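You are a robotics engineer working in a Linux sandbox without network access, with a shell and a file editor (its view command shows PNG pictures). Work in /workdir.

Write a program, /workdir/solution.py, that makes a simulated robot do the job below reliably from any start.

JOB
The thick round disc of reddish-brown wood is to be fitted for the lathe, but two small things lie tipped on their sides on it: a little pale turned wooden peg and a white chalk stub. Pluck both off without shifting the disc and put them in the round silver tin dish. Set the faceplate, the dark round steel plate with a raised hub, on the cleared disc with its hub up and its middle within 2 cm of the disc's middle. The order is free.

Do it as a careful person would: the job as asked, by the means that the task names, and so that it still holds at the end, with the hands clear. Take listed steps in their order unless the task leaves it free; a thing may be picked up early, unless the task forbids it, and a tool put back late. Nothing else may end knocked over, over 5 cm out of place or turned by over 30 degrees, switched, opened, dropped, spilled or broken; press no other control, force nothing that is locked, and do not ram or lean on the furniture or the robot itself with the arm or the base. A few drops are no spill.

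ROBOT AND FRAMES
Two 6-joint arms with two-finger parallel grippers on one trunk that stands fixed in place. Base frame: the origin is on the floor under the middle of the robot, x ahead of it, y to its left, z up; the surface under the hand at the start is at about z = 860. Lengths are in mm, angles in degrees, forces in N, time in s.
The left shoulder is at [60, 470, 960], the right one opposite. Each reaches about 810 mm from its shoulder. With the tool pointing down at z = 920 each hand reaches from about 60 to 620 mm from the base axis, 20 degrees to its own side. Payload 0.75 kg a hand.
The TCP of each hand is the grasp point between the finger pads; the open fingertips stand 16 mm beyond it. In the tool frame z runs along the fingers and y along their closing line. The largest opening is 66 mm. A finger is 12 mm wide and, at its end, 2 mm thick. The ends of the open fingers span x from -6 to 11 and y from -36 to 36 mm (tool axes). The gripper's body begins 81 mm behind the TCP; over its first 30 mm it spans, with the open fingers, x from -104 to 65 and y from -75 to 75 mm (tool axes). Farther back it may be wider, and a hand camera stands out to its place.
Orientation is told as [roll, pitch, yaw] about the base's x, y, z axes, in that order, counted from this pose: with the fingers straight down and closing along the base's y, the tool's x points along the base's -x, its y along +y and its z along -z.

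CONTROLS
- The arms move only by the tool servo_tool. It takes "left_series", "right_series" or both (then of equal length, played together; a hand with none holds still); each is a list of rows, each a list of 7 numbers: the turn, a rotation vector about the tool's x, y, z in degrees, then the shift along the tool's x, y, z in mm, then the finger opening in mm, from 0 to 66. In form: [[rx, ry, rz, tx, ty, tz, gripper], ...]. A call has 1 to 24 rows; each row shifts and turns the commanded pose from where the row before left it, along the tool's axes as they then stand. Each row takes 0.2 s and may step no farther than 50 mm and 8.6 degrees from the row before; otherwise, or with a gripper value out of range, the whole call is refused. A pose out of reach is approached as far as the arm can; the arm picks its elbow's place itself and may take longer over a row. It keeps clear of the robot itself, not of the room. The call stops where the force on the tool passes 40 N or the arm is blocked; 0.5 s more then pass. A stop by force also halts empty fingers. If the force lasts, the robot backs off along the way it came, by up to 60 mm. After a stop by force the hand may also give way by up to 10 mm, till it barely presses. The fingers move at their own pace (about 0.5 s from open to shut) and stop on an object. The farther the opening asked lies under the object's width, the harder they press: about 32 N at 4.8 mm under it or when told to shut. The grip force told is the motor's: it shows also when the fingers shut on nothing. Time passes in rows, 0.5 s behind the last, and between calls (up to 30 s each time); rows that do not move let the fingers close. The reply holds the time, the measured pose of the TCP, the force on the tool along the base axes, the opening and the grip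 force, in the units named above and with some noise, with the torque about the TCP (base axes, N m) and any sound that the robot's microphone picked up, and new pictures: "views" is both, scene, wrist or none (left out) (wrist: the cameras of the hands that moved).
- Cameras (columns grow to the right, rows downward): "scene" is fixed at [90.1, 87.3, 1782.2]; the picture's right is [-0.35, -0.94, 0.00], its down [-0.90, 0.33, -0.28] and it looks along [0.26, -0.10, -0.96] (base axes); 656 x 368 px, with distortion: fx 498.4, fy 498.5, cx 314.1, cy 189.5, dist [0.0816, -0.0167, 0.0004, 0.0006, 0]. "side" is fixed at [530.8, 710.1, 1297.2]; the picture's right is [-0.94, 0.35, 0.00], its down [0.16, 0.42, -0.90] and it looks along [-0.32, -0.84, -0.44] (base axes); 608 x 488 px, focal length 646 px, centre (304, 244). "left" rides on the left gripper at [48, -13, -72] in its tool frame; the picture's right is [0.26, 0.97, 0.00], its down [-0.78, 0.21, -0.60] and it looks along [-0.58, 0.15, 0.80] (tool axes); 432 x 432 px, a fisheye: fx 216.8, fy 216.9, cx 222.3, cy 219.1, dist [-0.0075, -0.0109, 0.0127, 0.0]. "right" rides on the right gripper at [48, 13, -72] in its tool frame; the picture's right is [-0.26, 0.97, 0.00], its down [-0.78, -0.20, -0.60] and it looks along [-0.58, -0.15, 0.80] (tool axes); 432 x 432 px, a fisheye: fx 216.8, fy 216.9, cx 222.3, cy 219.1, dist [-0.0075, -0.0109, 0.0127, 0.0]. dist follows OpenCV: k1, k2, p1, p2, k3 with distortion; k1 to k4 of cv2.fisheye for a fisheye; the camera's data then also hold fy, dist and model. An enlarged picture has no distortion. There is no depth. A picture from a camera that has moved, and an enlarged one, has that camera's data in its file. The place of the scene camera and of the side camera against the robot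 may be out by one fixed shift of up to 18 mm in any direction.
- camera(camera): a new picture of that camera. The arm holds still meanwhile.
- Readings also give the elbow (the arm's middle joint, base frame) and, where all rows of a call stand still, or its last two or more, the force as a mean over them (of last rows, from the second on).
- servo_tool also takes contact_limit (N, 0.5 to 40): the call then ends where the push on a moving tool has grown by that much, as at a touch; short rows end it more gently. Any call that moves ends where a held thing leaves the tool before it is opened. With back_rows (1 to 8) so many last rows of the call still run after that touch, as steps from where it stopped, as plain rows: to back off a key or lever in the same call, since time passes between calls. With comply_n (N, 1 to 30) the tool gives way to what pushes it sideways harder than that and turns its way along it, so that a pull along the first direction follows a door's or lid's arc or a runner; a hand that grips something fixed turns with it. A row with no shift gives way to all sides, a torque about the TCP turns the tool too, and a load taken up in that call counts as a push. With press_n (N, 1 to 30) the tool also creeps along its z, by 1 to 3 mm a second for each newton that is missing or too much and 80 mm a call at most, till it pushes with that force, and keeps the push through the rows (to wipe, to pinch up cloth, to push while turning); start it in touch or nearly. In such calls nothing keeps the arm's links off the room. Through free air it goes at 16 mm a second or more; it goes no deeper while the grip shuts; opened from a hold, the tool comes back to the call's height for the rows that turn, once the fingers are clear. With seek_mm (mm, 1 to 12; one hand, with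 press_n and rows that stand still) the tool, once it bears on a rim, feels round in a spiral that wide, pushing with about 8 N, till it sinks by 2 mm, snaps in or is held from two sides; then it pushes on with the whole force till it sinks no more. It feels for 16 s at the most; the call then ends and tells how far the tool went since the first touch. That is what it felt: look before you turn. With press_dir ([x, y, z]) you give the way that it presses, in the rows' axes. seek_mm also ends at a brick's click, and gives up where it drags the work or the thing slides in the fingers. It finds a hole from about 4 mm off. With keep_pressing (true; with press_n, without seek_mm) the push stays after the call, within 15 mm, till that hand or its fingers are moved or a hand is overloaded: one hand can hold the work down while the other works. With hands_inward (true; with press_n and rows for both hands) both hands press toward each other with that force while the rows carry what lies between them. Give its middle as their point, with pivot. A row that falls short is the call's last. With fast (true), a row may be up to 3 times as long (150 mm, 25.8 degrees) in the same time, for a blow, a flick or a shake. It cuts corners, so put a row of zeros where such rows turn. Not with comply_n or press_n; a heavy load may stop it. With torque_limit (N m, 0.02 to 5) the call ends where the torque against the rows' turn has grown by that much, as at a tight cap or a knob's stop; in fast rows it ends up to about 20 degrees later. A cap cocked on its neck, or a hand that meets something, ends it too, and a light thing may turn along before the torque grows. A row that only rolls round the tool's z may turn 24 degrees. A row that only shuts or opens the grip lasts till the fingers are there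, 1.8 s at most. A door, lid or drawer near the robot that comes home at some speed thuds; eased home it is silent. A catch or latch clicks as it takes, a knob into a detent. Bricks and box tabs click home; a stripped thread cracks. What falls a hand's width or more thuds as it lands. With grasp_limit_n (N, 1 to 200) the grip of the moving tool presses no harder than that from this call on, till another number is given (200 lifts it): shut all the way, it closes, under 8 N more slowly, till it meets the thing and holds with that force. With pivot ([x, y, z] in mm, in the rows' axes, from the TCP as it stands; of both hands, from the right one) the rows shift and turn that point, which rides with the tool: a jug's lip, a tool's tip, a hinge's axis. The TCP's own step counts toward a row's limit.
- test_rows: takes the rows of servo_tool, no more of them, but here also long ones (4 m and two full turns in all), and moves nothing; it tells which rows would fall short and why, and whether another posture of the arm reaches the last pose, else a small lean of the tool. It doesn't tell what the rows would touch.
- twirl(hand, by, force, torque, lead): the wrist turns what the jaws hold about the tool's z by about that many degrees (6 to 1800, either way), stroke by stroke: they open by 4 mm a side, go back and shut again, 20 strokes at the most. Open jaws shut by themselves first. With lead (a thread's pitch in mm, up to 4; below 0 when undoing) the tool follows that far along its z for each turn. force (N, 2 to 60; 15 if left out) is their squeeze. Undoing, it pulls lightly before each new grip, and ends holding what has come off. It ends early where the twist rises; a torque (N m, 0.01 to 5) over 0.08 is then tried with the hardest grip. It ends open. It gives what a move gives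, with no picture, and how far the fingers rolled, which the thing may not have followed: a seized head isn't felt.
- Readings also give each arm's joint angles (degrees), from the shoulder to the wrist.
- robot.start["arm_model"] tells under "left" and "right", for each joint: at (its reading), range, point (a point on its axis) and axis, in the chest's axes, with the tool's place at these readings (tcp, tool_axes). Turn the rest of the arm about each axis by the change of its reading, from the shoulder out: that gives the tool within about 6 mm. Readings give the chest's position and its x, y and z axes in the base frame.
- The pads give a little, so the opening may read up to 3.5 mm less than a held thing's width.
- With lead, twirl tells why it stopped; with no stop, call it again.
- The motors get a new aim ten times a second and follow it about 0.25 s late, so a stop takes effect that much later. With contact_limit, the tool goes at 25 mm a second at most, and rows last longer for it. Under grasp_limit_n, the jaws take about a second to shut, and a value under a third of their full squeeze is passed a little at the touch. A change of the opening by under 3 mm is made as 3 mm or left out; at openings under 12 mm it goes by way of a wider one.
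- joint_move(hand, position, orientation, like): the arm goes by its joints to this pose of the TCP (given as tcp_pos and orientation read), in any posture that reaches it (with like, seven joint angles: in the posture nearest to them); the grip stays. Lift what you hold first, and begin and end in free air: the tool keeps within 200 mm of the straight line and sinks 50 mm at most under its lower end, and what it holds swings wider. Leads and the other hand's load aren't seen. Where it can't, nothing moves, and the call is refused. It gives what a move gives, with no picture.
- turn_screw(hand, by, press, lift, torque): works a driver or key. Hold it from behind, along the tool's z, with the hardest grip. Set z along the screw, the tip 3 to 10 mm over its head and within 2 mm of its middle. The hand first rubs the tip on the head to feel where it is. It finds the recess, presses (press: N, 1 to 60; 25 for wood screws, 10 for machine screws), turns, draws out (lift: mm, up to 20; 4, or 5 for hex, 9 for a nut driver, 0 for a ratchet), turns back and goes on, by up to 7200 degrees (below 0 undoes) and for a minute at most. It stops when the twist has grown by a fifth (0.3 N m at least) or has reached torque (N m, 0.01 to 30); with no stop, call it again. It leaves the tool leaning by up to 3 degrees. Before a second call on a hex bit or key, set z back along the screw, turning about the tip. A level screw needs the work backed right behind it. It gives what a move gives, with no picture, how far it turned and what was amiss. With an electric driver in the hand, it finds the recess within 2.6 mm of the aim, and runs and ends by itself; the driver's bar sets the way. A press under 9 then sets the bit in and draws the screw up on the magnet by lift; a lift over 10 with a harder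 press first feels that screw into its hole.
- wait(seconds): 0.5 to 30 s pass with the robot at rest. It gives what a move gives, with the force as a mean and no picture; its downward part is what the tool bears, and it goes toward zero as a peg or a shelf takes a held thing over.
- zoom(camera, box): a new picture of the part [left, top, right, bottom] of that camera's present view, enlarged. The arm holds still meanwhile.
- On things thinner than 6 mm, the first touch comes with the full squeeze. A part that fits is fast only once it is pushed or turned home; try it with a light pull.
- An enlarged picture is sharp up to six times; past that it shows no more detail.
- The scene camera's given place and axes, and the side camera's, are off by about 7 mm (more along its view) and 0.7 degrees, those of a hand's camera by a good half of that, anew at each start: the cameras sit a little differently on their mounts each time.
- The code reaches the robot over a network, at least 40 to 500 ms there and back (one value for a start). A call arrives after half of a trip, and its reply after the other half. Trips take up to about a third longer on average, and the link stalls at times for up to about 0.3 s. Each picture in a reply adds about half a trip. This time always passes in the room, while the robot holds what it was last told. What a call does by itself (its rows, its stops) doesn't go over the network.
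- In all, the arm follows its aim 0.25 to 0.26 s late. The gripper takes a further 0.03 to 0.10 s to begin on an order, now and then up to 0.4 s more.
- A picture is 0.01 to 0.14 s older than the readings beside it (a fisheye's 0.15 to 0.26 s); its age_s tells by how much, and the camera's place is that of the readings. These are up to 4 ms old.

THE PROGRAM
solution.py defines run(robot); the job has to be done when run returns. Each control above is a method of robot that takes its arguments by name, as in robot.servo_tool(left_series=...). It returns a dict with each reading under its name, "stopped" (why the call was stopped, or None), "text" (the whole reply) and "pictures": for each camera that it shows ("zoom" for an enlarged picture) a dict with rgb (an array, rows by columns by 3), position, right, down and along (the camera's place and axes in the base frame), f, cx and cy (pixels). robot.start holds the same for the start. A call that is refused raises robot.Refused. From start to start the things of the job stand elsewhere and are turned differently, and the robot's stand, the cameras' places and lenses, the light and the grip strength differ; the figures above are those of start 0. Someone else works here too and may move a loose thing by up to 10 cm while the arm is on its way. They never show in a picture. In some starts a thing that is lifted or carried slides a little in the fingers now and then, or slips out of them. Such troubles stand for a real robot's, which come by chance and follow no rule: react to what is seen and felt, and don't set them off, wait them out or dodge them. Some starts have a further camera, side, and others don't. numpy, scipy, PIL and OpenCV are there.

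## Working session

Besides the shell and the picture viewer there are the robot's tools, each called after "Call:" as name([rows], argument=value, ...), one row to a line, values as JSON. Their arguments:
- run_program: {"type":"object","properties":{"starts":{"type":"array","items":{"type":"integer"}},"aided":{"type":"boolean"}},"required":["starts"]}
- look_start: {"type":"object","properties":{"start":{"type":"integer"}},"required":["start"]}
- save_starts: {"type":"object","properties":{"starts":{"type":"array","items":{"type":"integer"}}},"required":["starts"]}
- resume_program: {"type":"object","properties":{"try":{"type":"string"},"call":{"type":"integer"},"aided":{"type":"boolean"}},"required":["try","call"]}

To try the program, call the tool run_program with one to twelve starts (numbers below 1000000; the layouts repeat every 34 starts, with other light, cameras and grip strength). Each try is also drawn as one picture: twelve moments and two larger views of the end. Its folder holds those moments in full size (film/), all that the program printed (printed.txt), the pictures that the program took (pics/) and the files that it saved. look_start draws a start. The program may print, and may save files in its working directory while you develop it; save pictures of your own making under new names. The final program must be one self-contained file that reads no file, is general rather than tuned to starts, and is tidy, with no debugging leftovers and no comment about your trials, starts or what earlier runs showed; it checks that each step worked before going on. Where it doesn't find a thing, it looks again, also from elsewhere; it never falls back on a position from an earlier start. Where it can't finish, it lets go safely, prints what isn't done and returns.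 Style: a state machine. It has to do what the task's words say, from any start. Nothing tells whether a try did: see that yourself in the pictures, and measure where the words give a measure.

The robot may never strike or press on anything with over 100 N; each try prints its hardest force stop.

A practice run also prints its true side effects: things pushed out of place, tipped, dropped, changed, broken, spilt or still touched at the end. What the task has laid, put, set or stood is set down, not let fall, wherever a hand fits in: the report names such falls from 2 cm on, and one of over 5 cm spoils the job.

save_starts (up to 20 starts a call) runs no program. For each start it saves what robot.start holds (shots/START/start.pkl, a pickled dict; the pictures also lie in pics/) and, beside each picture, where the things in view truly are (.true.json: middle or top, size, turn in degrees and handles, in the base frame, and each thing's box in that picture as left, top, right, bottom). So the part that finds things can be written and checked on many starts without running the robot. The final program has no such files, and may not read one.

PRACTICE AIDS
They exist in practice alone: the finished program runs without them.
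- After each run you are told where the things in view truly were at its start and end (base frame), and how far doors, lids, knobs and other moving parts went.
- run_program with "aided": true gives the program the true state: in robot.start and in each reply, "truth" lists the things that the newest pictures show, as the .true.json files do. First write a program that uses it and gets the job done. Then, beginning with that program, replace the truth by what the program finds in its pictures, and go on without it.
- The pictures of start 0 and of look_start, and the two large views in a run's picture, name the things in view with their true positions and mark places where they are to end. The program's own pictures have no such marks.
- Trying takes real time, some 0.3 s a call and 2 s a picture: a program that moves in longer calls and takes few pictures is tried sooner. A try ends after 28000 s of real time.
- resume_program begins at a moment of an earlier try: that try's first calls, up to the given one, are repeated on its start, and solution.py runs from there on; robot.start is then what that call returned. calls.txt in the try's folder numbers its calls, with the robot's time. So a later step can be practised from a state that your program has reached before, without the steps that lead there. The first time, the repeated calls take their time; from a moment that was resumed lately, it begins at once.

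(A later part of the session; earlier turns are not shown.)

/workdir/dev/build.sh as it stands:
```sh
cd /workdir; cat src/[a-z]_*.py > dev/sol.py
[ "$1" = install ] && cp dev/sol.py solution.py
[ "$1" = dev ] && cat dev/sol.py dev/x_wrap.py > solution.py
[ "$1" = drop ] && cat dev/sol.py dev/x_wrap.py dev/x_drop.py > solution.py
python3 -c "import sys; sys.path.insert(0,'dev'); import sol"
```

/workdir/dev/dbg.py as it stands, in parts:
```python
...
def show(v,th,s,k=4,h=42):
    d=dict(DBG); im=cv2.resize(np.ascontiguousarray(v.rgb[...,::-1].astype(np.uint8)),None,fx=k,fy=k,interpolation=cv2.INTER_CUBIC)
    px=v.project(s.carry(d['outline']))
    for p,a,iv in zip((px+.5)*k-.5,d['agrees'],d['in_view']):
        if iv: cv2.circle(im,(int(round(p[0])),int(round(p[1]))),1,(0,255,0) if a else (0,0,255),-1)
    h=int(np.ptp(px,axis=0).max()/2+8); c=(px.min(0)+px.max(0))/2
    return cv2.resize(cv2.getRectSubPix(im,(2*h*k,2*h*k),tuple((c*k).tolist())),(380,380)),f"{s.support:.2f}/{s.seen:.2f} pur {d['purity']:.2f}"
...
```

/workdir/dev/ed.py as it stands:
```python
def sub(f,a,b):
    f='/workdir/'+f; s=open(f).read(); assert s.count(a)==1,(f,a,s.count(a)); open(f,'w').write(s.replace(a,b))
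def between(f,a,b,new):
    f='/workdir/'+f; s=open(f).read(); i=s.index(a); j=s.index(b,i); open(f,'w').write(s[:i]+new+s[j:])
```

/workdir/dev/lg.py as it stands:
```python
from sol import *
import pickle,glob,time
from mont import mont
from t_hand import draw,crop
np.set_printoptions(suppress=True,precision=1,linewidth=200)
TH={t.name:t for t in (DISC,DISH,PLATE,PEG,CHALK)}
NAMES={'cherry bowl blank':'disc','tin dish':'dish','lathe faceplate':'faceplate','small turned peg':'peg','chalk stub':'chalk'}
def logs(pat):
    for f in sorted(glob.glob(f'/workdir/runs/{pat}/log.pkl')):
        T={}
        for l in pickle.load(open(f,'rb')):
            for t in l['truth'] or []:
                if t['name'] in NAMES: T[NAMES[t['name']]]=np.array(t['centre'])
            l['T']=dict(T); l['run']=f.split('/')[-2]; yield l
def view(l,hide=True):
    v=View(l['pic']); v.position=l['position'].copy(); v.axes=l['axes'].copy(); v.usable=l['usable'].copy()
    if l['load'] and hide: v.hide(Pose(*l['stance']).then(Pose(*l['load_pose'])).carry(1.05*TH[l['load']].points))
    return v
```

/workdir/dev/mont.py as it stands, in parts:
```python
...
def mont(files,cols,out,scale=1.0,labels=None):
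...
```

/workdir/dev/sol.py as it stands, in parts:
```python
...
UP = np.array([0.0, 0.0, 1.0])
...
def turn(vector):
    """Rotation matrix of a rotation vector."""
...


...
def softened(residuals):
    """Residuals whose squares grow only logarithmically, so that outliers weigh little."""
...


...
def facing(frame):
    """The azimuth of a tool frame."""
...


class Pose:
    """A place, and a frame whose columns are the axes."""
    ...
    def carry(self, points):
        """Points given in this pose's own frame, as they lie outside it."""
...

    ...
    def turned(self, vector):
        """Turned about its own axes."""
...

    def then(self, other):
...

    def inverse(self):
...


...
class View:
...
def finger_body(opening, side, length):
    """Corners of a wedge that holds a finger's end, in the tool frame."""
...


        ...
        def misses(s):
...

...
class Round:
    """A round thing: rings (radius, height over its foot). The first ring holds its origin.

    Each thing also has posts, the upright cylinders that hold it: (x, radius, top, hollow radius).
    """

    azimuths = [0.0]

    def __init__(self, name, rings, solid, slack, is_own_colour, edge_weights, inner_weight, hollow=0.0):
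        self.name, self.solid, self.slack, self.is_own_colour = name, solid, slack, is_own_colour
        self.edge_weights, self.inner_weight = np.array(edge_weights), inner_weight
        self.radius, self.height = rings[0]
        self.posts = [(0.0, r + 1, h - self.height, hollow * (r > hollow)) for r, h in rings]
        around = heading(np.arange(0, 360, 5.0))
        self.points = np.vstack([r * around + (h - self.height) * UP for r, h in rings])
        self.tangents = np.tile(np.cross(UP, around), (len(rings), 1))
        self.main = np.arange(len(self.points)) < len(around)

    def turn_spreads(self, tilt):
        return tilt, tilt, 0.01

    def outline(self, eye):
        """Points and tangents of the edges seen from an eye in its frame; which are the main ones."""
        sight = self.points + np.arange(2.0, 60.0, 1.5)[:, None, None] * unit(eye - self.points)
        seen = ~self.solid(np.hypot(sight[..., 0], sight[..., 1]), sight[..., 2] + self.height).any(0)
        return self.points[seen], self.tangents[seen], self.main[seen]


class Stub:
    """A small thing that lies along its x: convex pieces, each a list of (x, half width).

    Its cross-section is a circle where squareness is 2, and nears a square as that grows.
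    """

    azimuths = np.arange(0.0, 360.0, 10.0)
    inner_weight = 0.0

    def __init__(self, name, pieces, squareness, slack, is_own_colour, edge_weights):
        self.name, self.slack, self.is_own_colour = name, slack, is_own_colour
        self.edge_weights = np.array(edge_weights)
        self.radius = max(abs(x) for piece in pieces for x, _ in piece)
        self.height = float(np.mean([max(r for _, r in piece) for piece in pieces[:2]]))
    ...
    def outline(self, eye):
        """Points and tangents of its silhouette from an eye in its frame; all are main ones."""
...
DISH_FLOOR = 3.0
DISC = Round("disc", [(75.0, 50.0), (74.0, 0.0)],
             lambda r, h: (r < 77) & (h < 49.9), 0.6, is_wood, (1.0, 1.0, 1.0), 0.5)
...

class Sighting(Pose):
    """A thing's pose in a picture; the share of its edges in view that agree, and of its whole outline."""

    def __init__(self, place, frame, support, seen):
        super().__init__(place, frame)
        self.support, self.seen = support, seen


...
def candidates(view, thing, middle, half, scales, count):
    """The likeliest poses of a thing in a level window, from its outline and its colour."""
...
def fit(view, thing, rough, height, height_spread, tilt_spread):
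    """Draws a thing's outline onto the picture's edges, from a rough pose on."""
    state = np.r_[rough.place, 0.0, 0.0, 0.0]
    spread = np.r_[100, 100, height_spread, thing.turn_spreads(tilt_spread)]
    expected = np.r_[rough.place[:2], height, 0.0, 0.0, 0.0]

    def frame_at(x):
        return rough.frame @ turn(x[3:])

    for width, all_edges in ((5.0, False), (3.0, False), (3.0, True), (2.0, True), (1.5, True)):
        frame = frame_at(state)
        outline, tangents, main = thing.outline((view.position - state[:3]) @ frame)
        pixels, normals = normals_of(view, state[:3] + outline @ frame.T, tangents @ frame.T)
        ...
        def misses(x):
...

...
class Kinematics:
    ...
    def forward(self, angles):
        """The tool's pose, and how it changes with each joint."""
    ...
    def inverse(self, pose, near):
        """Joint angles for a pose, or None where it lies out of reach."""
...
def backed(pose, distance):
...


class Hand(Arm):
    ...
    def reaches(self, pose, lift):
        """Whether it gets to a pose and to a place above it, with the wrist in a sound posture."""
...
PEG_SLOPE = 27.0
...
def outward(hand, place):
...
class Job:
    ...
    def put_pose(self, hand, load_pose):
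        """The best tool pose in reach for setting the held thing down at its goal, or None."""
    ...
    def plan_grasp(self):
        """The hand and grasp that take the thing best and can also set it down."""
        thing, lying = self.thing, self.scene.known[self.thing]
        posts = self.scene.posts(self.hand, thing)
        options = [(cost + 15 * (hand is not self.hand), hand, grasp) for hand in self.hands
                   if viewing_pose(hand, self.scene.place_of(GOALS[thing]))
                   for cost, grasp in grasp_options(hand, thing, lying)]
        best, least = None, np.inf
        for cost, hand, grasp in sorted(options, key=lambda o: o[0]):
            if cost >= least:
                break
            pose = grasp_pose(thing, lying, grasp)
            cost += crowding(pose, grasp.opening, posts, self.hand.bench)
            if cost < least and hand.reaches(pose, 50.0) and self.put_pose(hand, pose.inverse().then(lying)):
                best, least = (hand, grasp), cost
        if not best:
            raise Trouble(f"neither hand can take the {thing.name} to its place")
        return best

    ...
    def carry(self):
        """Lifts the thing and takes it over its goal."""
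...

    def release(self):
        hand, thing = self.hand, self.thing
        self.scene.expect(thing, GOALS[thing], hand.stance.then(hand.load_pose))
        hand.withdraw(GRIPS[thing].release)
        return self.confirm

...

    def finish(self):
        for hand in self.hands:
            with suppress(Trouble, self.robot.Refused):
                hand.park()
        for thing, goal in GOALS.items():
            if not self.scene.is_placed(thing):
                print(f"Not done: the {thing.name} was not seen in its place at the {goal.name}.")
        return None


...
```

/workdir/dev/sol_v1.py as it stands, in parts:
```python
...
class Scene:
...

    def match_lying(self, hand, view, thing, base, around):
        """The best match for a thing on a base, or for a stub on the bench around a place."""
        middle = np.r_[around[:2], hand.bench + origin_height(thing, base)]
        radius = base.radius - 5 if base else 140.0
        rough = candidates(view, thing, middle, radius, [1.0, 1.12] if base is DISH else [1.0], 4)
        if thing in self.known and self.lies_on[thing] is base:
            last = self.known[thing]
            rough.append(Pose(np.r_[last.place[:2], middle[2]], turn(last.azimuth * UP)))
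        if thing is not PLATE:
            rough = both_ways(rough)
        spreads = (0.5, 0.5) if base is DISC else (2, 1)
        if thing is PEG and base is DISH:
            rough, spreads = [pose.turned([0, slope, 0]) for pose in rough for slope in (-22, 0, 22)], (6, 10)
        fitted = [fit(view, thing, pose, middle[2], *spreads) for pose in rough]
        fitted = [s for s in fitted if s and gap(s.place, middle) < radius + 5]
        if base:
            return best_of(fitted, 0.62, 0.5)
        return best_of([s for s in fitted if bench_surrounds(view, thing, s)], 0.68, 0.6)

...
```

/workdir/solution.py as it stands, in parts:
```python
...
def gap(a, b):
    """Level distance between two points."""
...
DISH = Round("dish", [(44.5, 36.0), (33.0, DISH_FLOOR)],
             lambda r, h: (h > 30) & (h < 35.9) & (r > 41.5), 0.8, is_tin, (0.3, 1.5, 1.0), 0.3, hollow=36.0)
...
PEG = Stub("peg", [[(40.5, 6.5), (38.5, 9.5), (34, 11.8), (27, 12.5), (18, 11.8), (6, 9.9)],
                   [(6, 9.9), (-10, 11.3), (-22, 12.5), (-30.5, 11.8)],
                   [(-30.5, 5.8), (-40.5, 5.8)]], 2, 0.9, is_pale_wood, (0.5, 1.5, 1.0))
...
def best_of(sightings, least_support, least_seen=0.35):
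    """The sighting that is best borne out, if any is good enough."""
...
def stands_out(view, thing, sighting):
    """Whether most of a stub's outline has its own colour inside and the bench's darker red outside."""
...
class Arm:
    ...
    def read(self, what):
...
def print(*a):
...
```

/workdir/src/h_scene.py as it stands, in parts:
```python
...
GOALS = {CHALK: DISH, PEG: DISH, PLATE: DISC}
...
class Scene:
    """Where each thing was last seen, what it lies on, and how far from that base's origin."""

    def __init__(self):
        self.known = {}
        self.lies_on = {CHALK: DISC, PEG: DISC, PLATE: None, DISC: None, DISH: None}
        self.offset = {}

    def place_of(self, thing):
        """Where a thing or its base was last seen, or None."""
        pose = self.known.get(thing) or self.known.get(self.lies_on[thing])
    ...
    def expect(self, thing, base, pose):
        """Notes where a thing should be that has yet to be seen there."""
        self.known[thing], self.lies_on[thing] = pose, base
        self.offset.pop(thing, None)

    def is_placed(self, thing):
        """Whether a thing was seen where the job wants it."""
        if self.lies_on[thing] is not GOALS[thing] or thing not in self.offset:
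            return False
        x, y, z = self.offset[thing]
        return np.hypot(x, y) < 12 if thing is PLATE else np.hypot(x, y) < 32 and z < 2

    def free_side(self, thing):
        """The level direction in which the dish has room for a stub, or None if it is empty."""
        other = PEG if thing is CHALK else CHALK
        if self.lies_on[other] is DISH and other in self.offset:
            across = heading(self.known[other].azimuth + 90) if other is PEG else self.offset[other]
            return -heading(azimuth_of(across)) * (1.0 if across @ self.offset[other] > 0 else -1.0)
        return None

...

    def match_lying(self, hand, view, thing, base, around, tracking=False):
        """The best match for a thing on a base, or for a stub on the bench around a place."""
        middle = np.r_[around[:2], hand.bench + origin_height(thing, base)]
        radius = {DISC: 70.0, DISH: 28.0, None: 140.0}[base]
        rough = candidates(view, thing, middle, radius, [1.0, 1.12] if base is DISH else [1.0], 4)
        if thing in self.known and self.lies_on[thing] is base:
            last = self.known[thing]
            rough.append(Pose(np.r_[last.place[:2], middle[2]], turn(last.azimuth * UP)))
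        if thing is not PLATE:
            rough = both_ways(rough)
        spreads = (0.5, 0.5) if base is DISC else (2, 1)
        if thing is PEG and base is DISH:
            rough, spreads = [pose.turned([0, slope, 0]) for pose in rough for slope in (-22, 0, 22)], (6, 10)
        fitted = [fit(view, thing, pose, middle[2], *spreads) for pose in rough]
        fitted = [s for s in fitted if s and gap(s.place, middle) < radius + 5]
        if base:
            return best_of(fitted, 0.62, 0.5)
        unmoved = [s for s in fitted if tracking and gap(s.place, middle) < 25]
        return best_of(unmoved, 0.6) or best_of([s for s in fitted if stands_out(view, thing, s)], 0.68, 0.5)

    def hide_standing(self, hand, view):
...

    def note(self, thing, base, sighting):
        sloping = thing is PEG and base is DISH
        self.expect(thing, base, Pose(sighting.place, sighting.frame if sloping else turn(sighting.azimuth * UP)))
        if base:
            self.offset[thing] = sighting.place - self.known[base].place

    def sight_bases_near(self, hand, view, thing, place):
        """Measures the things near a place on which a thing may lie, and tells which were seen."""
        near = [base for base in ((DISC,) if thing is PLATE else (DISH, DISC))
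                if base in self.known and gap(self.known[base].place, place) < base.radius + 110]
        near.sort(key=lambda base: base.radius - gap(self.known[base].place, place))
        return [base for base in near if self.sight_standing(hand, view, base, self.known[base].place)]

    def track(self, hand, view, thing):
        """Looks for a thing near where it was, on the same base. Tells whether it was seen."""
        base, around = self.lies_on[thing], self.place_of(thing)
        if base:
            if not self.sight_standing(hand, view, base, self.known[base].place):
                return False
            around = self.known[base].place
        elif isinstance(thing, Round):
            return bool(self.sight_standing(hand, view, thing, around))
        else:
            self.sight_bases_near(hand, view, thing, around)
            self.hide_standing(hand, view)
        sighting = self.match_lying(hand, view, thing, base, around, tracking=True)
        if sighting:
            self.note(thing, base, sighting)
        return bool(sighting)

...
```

```bash
cd /workdir; grep -n "see faceplate 0\.[67]" runs/016_*/trace.txt | grep -v "on disc" | cut -c1-140; grep -n "see peg 0\.[67]" runs/016_*/trace.txt | cut -c1-140; cat > dev/t_low.py <<'EOF'
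import dbg,re,glob,sys
from lg import *
ims=[];lab=[]
for f in sorted(glob.glob(f'/workdir/runs/{sys.argv[1]}/trace.txt')):
    run=f.split('/')[-2]; L=None
    for line in open(f):
        m=re.match(r'\s+(\d+) see (\w+) ([\d.]+)/([\d.]+)( on (\w+))? \[(.*?)\](.*az (-?\d+))?',line)
        if m and float(m[3])<float(sys.argv[2]):
            L=L or list(logs(run)); l=[l for l in L if l['call']==int(m[1])][-1]; v=view(l); th=TH[m[2]]; p=np.array(m[7].split(),float)
            az=float(m[9] or 0)
            F=[(dbg.fit(v,th,q,p[2],4,1.5),q) for q in [Pose(p,turn(az*UP))]+candidates(v,th,p,20,[1.],2)]; F=[f for f in F if f[0]]
            q=max(F,key=lambda f:f[0].support)[1]; s=dbg.fit(v,th,q,p[2],4,1.5); im,t=dbg.show(v,th,s); ims.append(im); lab.append(f'{run[9:]}:{m[1]} {m[3]} {t}')
mont(ims[:15],5,'m.png',.8,labels=lab[:15])
EOF
cd dev; python3 t_low.py '016_*' .755
```

```text
runs/016_start36/trace.txt:59:  57 see faceplate 0.67/0.97 [262.8 220.3 868.9] d [-2.2 -2.7] bench 861.4 w 65.9 lv [ 1.1 -3.3]
runs/016_start36/trace.txt:62:  59 see faceplate 0.72/0.95 [262.5 224.9 866.3] d [-2.5  1.9] bench 858.8 w 65.9 lv [ 0.6 -3.1]
runs/016_start36/trace.txt:80:  78 see faceplate 0.79/0.92 [287.  166.6 866.2] d [-1.   2.6] bench 858.7 w 65.9 lv [ 0.8 -3.2]
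runs/016_start36/trace.txt:90:  92 see faceplate 0.73/0.99 [285.7 159.1 869.1] d [-1.3 -3.9] bench 861.6 w 65.9 lv [ 0.8 -3. ]
runs/016_start33/trace.txt:39:  37 see peg 0.76/0.76 on disc [396.   57.4 920.3] d [-4.   8.4] az 89 off [29.8 -0.2 12.6]
runs/016_start35/trace.txt:39:  37 see peg 0.78/0.78 on disc [451.3  -1.3 919.1] d [ 1.3 -0.3] az 94 off [29.5  2.1 12.6]
runs/016_start37/trace.txt:36:  35 see peg 0.66/0.66 on disc [393.8 103.  911.8] d [-6.2  4. ] az 94 off [29.7  2.7 12.5]
runs/016_start37/trace.txt:38:  37 see peg 0.75/0.75 on disc [394.9 102.6 911.4] d [-5.1  3.6] az 93 off [29.8  2.  12.6]
runs/016_start37/trace.txt:41:  40 see peg 0.64/0.70 on disc [395.8 102.4 911.1] d [-4.2  3.4] az 94 off [30.3  1.8 12.3]
runs/016_start41/trace.txt:38:  37 see peg 0.79/0.79 on disc [400.6  48.9 915.7] d [ 0.6 -0.1] az 93 off [30.   1.8 12.7]
runs/016_start43/trace.txt:38:  37 see peg 0.77/0.77 on disc [400.8   1.3 926.1] d [0.8 2.3] az 89 off [30.2 -0.3 12.6]
```

View /workdir/dev/m.png

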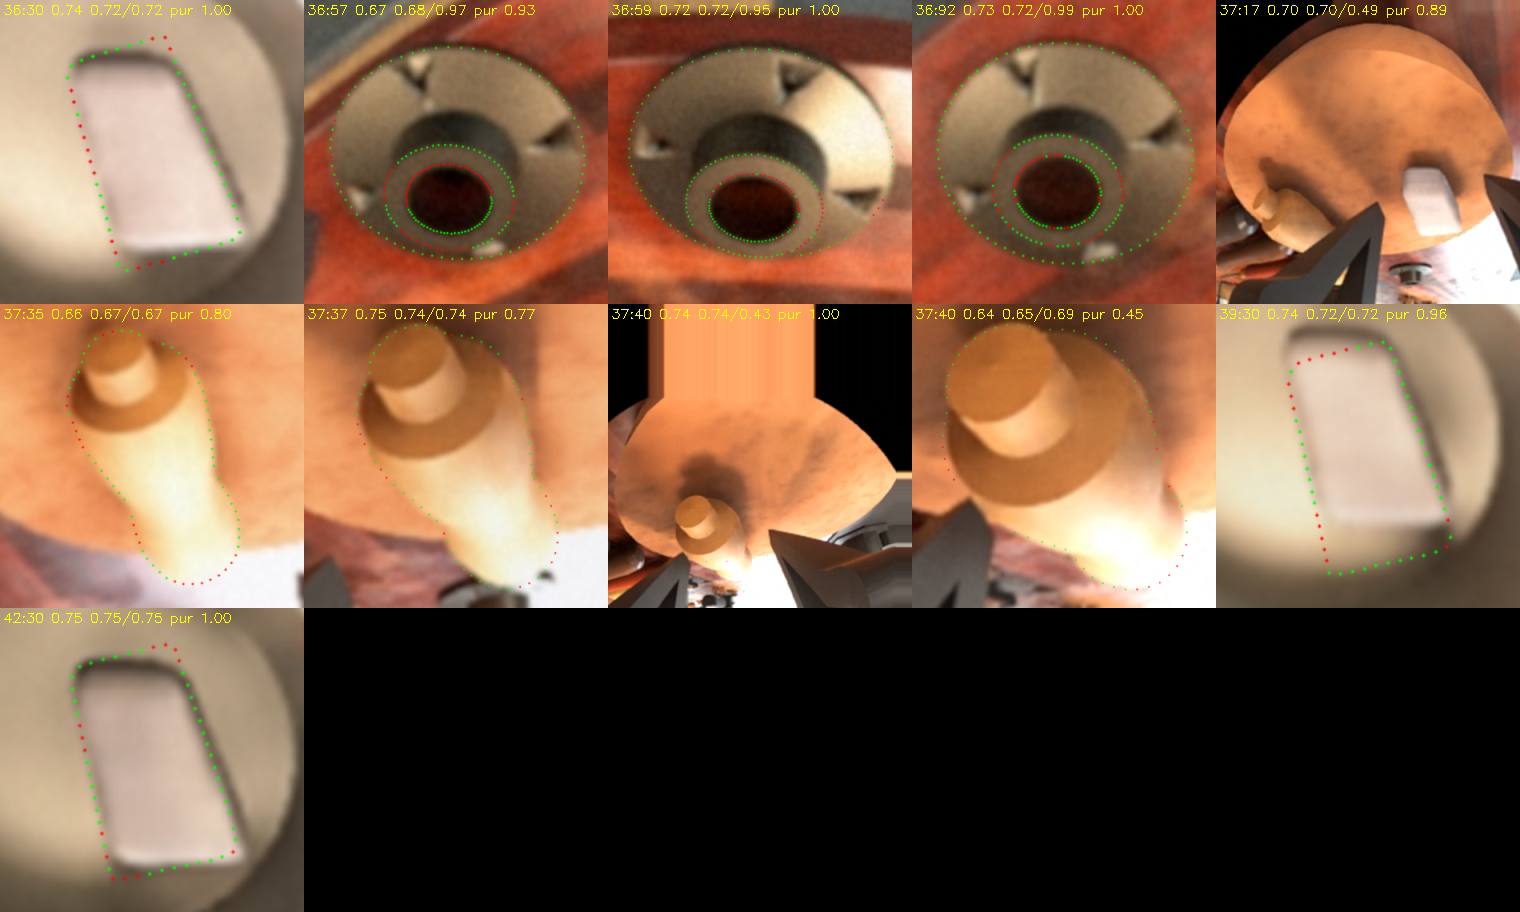

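```bash
cd /workdir; cat > /tmp/e4.py <<'EOF'
import sys; sys.path.insert(0,'/workdir/dev')
from ed import *
f='src/h_scene.py'
sub(f,'''    """Where each thing was last seen, what it lies on, and how far from that base's origin."""
''','''    """Where each thing is known to be, what it lies on, and how far from that base's origin."""
''')
sub(f,'''        self.offset = {}
''','''        self.offset = {}
        self.seen = set()
''')
sub(f,'''        self.offset.pop(thing, None)

    def is_placed''','''        self.seen.discard(thing)

    def note(self, thing, base, sighting):
        """Notes where a thing was seen lying."""
        frame = sighting.frame if thing is PEG and base is DISH else turn(sighting.azimuth * UP)
        self.known[thing], self.lies_on[thing] = Pose(sighting.place, frame), base
        self.seen.add(thing)
        if base:
            self.offset[thing] = sighting.place - self.known[base].place

    def was_seen_on(self, thing, base):
        return thing in self.seen and self.lies_on[thing] is base

    def is_placed''')
sub(f,'if self.lies_on[thing] is not GOALS[thing] or thing not in self.offset:','if not self.was_seen_on(thing, GOALS[thing]):')
sub(f,'if self.lies_on[other] is DISH and other in self.offset:','if self.was_seen_on(other, DISH):')
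sub(f,'def match_lying(self, hand, view, thing, base, around, tracking=False):','def match_lying(self, hand, view, thing, base, around):')
sub(f,'''        if base:
            return best_of(fitted, 0.62, 0.5)
        unmoved = [s for s in fitted if tracking and gap(s.place, middle) < 25]
        return best_of(unmoved, 0.6) or best_of([s for s in fitted if stands_out(view, thing, s)], 0.68, 0.5)
''','''        unmoved = [s for s in fitted if self.was_seen_on(thing, base) and gap(s.place, self.known[thing].place) < 18]
        if base:
            return best_of(fitted, 0.62, 0.5) or best_of(unmoved, 0.5)
        return best_of([s for s in fitted if stands_out(view, thing, s)], 0.68, 0.5) or best_of(unmoved, 0.55)
''')
between(f,'''    def note(self, thing, base, sighting):
        sloping''','    def sight_bases_near','')
sub(f,'base, around, tracking=True)','base, around)')
EOF
python3 /tmp/e4.py; sh dev/build.sh install; awk '{ if (length($0)>110) print FILENAME": "FNR": "length($0) }' solution.py; python3 -m pyflakes solution.py 2>&1 | head; wc solution.py; sed -n '/^class Scene/,/^# -.* the job/p' solution.py | head -60
```

```text
solution.py: 865: 112
solution.py: 867: 111
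solution.py: 1012: 117
solution.py: 1144: 112
python3.13: No module named pyflakes
 1366  7190 62387 solution.py
class Scene:
    """Where each thing is known to be, what it lies on, and how far from that base's origin."""

    def __init__(self):
        self.known = {}
        self.lies_on = {CHALK: DISC, PEG: DISC, PLATE: None, DISC: None, DISH: None}
        self.offset = {}
        self.seen = set()

    def place_of(self, thing):
        """Where a thing or its base was last seen, or None."""
        pose = self.known.get(thing) or self.known.get(self.lies_on[thing])
        return pose.place if pose else None

    def expect(self, thing, base, pose):
        """Notes where a thing should be that has yet to be seen there."""
        self.known[thing], self.lies_on[thing] = pose, base
        self.seen.discard(thing)

    def note(self, thing, base, sighting):
        """Notes where a thing was seen lying."""
        frame = sighting.frame if thing is PEG and base is DISH else turn(sighting.azimuth * UP)
        self.known[thing], self.lies_on[thing] = Pose(sighting.place, frame), base
        self.seen.add(thing)
        if base:
            self.offset[thing] = sighting.place - self.known[base].place

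    def was_seen_on(self, thing, base):
        return thing in self.seen and self.lies_on[thing] is base

    def is_placed(self, thing):
        """Whether a thing was seen where the job wants it."""
        if not self.was_seen_on(thing, GOALS[thing]):
            return False
        x, y, z = self.offset[thing]
        return np.hypot(x, y) < 12 if thing is PLATE else np.hypot(x, y) < 32 and z < 2

    def free_side(self, thing):
        """The level direction in which the dish has room for a stub, or None if it is empty."""
        other = PEG if thing is CHALK else CHALK
        if self.was_seen_on(other, DISH):
            across = heading(self.known[other].azimuth + 90) if other is PEG else self.offset[other]
            return -heading(azimuth_of(across)) * (1.0 if across @ self.offset[other] > 0 else -1.0)
        return None

    def posts(self, hand, thing):
        """Upright cylinders that hold all the other things, for judging how near a hand comes."""
        posts = []
        for other, pose in self.known.items():
            if other is not thing:
                z = hand.bench + origin_height(other, self.lies_on[other])
                for along, radius, top, hollow in other.posts:
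                    x, y, rise = along * pose.frame[:, 0]
                    posts.append((pose.place[0] + x, pose.place[1] + y, radius, z + rise + top, hollow))
        return posts

    def highest_top(self, thing):
        """How high over the bench the other things stand."""
        return max(origin_height(other, base) + other.points[:, 2].max()
                   for other, base in self.lies_on.items() if other is not thing)
```

```bash
cd /workdir; awk '{ if (length($0)>105) print FNR": "length($0)": "$0 }' solution.py; python3 - <<'EOF'
import ast,re,collections
s=open('/workdir/solution.py').read(); t=ast.parse(s)
names=set()
for n in ast.walk(t):
    if isinstance(n,(ast.FunctionDef,ast.ClassDef)): names.add(n.name)
    elif isinstance(n,ast.Name) and isinstance(n.ctx,ast.Store): names.add(n.id)
    elif isinstance(n,ast.Attribute) and isinstance(n.ctx,ast.Store): names.add(n.attr)
    elif isinstance(n,ast.alias): names.add(n.asname or n.name)
    elif isinstance(n,ast.arg): names.add(n.arg)
print([n for n in names if len(re.findall(r'\b'+re.escape(n)+r'\b',s))<2])
for f in ast.walk(t):
    if isinstance(f,ast.FunctionDef):
        st={n.id for n in ast.walk(f) if isinstance(n,ast.Name) and isinstance(n.ctx,ast.Store)}|{a.arg for a in f.args.args}
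        ld={n.id for n in ast.walk(f) if isinstance(n,ast.Name) and isinstance(n.ctx,ast.Load)}
        if st-ld-{'_','self'}: print(f.name,st-ld)
print(re.findall(r'.*(?:open\(|truth|print\().*',s))
EOF
```

```text
361: 109:              lambda r, h: (h > 30) & (h < 35.9) & (r > 41.5), 0.8, is_tin, (0.3, 1.5, 1.0), 0.3, hollow=36.0)
371: 107:     """A thing's pose in a picture; the share of its edges in view that agree, and of its whole outline."""
464: 108:             return np.r_[0.7 * softened(misses(x)[used] / (0.3 * reach)), (x - expected) / spread * caution]
642: 106:             aims += [self.kinematics.forward(a + lead)[0] for a in ([after] if aims else [before, after])]
776: 106:         sighting = best_of([fit(view, thing, pose, expected.place[2], 4, 5) for pose in rough], 0.75, 0.3)
847: 107:     fingers = [finger_body(opening + 4, side, length) for side in (-1, 1) for length in range(10, 100, 12)]
850: 109:     points = np.vstack([backed(pose, d).carry(np.vstack([*fingers, body, camera])) for d in (0, 25, 50, 75)])
865: 112:         frame = turn((outward(hand, disc.place) + off_radial - facing(level)) * UP) @ level @ turn([0, tilt, 0])
867: 111:         yield abs(off_radial) + 15 * abs(tilt), Pose(disc.place + height * UP - frame @ load_pose.place, frame)
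878: 106:     best_lean, toward_rim, over_floor = (grip_lean - PEG_SLOPE, 4.0, 6.0) if thing is PEG else (0, 0, 2.5)
989: 108:         fitted = [fit(view, thing, pose, middle[2], *((4, 1.5) if familiar else (12, 3))) for pose in rough]
1009: 110:             rough, spreads = [pose.turned([0, slope, 0]) for pose in rough for slope in (-22, 0, 22)], (6, 10)
1012: 117:         unmoved = [s for s in fitted if self.was_seen_on(thing, base) and gap(s.place, self.known[thing].place) < 18]
1015: 110:         return best_of([s for s in fitted if stands_out(view, thing, s)], 0.68, 0.5) or best_of(unmoved, 0.55)
1018: 107:         """Masks the round things near the hand, so that what lies on them is not taken for the bench's."""
1020: 109:             if isinstance(thing, Round) and not self.lies_on[thing] and gap(pose.place, view.position) < 330:
1048: 106:         """Looks for a thing on the bench around a place and on all near it. Tells whether it was seen."""
1050: 109:         matches = {base: self.match_lying(hand, view, thing, base, self.known[base].place) for base in bases}
1144: 112:         return next((pose for _, pose in sorted(options, key=lambda o: o[0]) if hand.reaches(pose, 60.0)), None)
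1165: 109:             if cost < least and hand.reaches(pose, 50.0) and self.put_pose(hand, pose.inverse().then(lying)):
[]
candidates {'score', '_'}
['                print(f"In state {state.__name__}: {trouble}")', '        print(f"The {self.sought.name} is nowhere to be seen.")', '                print(f"Not done: the {thing.name} was not seen in its place at the {goal.name}.")']
```

```bash
cd /workdir; cat > /tmp/e5.py <<'EOF'
import sys; sys.path.insert(0,'/workdir/dev')
from ed import *
f='src/c_things.py'
sub(f,'''    Each thing also has posts, the upright cylinders that hold it: (x, radius, top, hollow radius).
    """''','''    solid(radius, height) tells where it blocks the sight of its own rings. slack is how far an edge
    in a picture may lie from the model, edge_weights how much each of the three tones counts for an
    edge, and inner_weight how much the further rings count. Its posts are the upright cylinders that
    hold it: (x, radius, top, hollow radius).
    """''')
sub(f,'''    Its cross-section is a circle where squareness is 2, and nears a square as that grows.
''','''    Its cross-section is a circle where squareness is 2, and nears a square as that grows.
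    The rest is as for a round thing.
''')
between(f,'DISC = Round(','class Sighting','''DISC = Round("disc", rings=[(75.0, 50.0), (74.0, 0.0)],
             solid=lambda r, h: (r < 77) & (h < 49.9),
             slack=0.6, is_own_colour=is_wood, edge_weights=(1.0, 1.0, 1.0), inner_weight=0.5)
DISH = Round("dish", rings=[(44.5, 36.0), (33.0, DISH_FLOOR)], hollow=36.0,
             solid=lambda r, h: (h > 30) & (h < 35.9) & (r > 41.5),
             slack=0.8, is_own_colour=is_tin, edge_weights=(0.3, 1.5, 1.0), inner_weight=0.3)
PLATE = Round("faceplate", rings=[(40.0, 7.5), (19.0, 28.0), (12.5, 28.0)],
              solid=lambda r, h: (r < 22) & (h < 27.9),
              slack=1.0, is_own_colour=is_steel, edge_weights=(1.0, 1.0, 1.0), inner_weight=1.0)
PEG = Stub("peg", pieces=[[(40.5, 6.5), (38.5, 9.5), (34, 11.8), (27, 12.5), (18, 11.8), (6, 9.9)],
                          [(6, 9.9), (-10, 11.3), (-22, 12.5), (-30.5, 11.8)],
                          [(-30.5, 5.8), (-40.5, 5.8)]],
           squareness=2, slack=0.9, is_own_colour=is_pale_wood, edge_weights=(0.5, 1.5, 1.0))
CHALK = Stub("chalk", pieces=[[(16.0, 10.3), (-16.0, 8.0)]],
             squareness=8, slack=1.4, is_own_colour=is_white, edge_weights=(0.5, 1.2, 1.2))


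''')
sub(f,'''    """A thing's pose in a picture; the share of its edges in view that agree, and of its whole outline."""''','''    """A thing's pose as fitted to a picture.

    support is the share of its edges in view that agree, and seen the share of its whole outline.
    """''')
f='src/d_find.py'
sub(f,'''            return np.r_[0.7 * softened(misses(x)[used] / (0.3 * reach)), (x - expected) / spread * caution]''','''            surprise = (x - expected) / spread * caution
            return np.r_[0.7 * softened(misses(x)[used] / (0.3 * reach)), surprise]''')
sub(f,'''    """Draws a thing's outline onto the picture's edges, from a rough pose on."""''','''    """Draws a thing's outline onto the picture's edges, from a rough pose on.

    The spreads tell how far it may be from the given height and from the rough pose's tilt.
    """''')
f='src/e_arm.py'
sub(f,'''            aims += [self.kinematics.forward(a + lead)[0] for a in ([after] if aims else [before, after])]''','''            postures = [after] if aims else [before, after]
            aims += [self.kinematics.forward(posture + lead)[0] for posture in postures]''')
f='src/f_hand.py'
sub(f,'''        sighting = best_of([fit(view, thing, pose, expected.place[2], 4, 5) for pose in rough], 0.75, 0.3)''','''        fitted = [fit(view, thing, pose, expected.place[2], 4, 5) for pose in rough]
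        sighting = best_of(fitted, 0.75, 0.3)''')
f='src/g_plan.py'
sub(f,'''    fingers = [finger_body(opening + 4, side, length) for side in (-1, 1) for length in range(10, 100, 12)]''','''    fingers = [finger_body(opening + 4, side, up) for side in (-1, 1) for up in range(10, 100, 12)]''')
sub(f,'''    points = np.vstack([backed(pose, d).carry(np.vstack([*fingers, body, camera])) for d in (0, 25, 50, 75)])''','''    shape = np.vstack([*fingers, body, camera])
    points = np.vstack([backed(pose, distance).carry(shape) for distance in (0, 25, 50, 75)])''')
sub(f,'''        frame = turn((outward(hand, disc.place) + off_radial - facing(level)) * UP) @ level @ turn([0, tilt, 0])
        height = PLATE.height + PLATE.radius * np.sin(np.radians(abs(tilt)))
        yield abs(off_radial) + 15 * abs(tilt), Pose(disc.place + height * UP - frame @ load_pose.place, frame)''','''        swing = outward(hand, disc.place) + off_radial - facing(level)
        frame = turn(swing * UP) @ level @ turn([0, tilt, 0])
        middle = disc.place + (PLATE.height + PLATE.radius * np.sin(np.radians(abs(tilt)))) * UP
        yield abs(off_radial) + 15 * abs(tilt), Pose(middle - frame @ load_pose.place, frame)''')
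sub(f,'''    best_lean, toward_rim, over_floor = (grip_lean - PEG_SLOPE, 4.0, 6.0) if thing is PEG else (0, 0, 2.5)''','''    best_lean = grip_lean - PEG_SLOPE if thing is PEG else 0.0
    toward_rim, over_floor = (4.0, 6.0) if thing is PEG else (0.0, 2.5)''')
f='src/h_scene.py'
sub(f,'''        fitted = [fit(view, thing, pose, middle[2], *((4, 1.5) if familiar else (12, 3))) for pose in rough]''','''        spreads = (4, 1.5) if familiar else (12, 3)
        fitted = [fit(view, thing, pose, middle[2], *spreads) for pose in rough]''')
sub(f,'''            rough, spreads = [pose.turned([0, slope, 0]) for pose in rough for slope in (-22, 0, 22)], (6, 10)''','''            rough = [pose.turned([0, slope, 0]) for pose in rough for slope in (-22, 0, 22)]
            spreads = (6, 10)''')
sub(f,'''        unmoved = [s for s in fitted if self.was_seen_on(thing, base) and gap(s.place, self.known[thing].place) < 18]''','''        familiar = self.was_seen_on(thing, base)
        unmoved = [s for s in fitted if familiar and gap(s.place, self.known[thing].place) < 18]''')
sub(f,'''        return best_of([s for s in fitted if stands_out(view, thing, s)], 0.68, 0.5) or best_of(unmoved, 0.55)''','''        distinct = [s for s in fitted if stands_out(view, thing, s)]
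        return best_of(distinct, 0.68, 0.5) or best_of(unmoved, 0.55)''')
sub(f,'''        """Masks the round things near the hand, so that what lies on them is not taken for the bench's."""
        for thing, pose in self.known.items():
            if isinstance(thing, Round) and not self.lies_on[thing] and gap(pose.place, view.position) < 330:''','''        """Masks the round things near the hand, leaving what lies on the bench itself."""
        for thing in (DISC, DISH, PLATE):
            pose = self.known.get(thing)
            if pose and not self.lies_on[thing] and gap(pose.place, view.position) < 330:''')
sub(f,'''"""Looks for a thing on the bench around a place and on all near it. Tells whether it was seen."""''','''"""Looks for a thing around a place, on the bench, disc and dish. Tells whether it was seen."""''')
sub(f,'''        matches = {base: self.match_lying(hand, view, thing, base, self.known[base].place) for base in bases}''','''        matches = {base: self.match_lying(hand, view, thing, base, self.known[base].place)
                   for base in bases}''')
f='src/i_job.py'
sub(f,'''        return next((pose for _, pose in sorted(options, key=lambda o: o[0]) if hand.reaches(pose, 60.0)), None)''','''        poses = (pose for _, pose in sorted(options, key=lambda option: option[0]))
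        return next((pose for pose in poses if hand.reaches(pose, 60.0)), None)''')
sub(f,'''sorted(options, key=lambda o: o[0]):''','''sorted(options, key=lambda option: option[0]):''')
sub(f,'''            if cost < least and hand.reaches(pose, 50.0) and self.put_pose(hand, pose.inverse().then(lying)):''','''            load_pose = pose.inverse().then(lying)
            if cost < least and hand.reaches(pose, 50.0) and self.put_pose(hand, load_pose):''')
sub(f,'''    def release(self):
''','''    def release(self):
        """Lets go and backs out."""
''')
sub(f,'''    def finish(self):
''','''    def finish(self):
        """Takes both hands clear and tells what is not done."""
''')
EOF
python3 /tmp/e5.py; sh dev/build.sh install; awk '{ if (length($0)>105) print FNR": "length($0)": "$0 }' solution.py; cmp solution.py dev/sol.py
```

```text
(no output)
```

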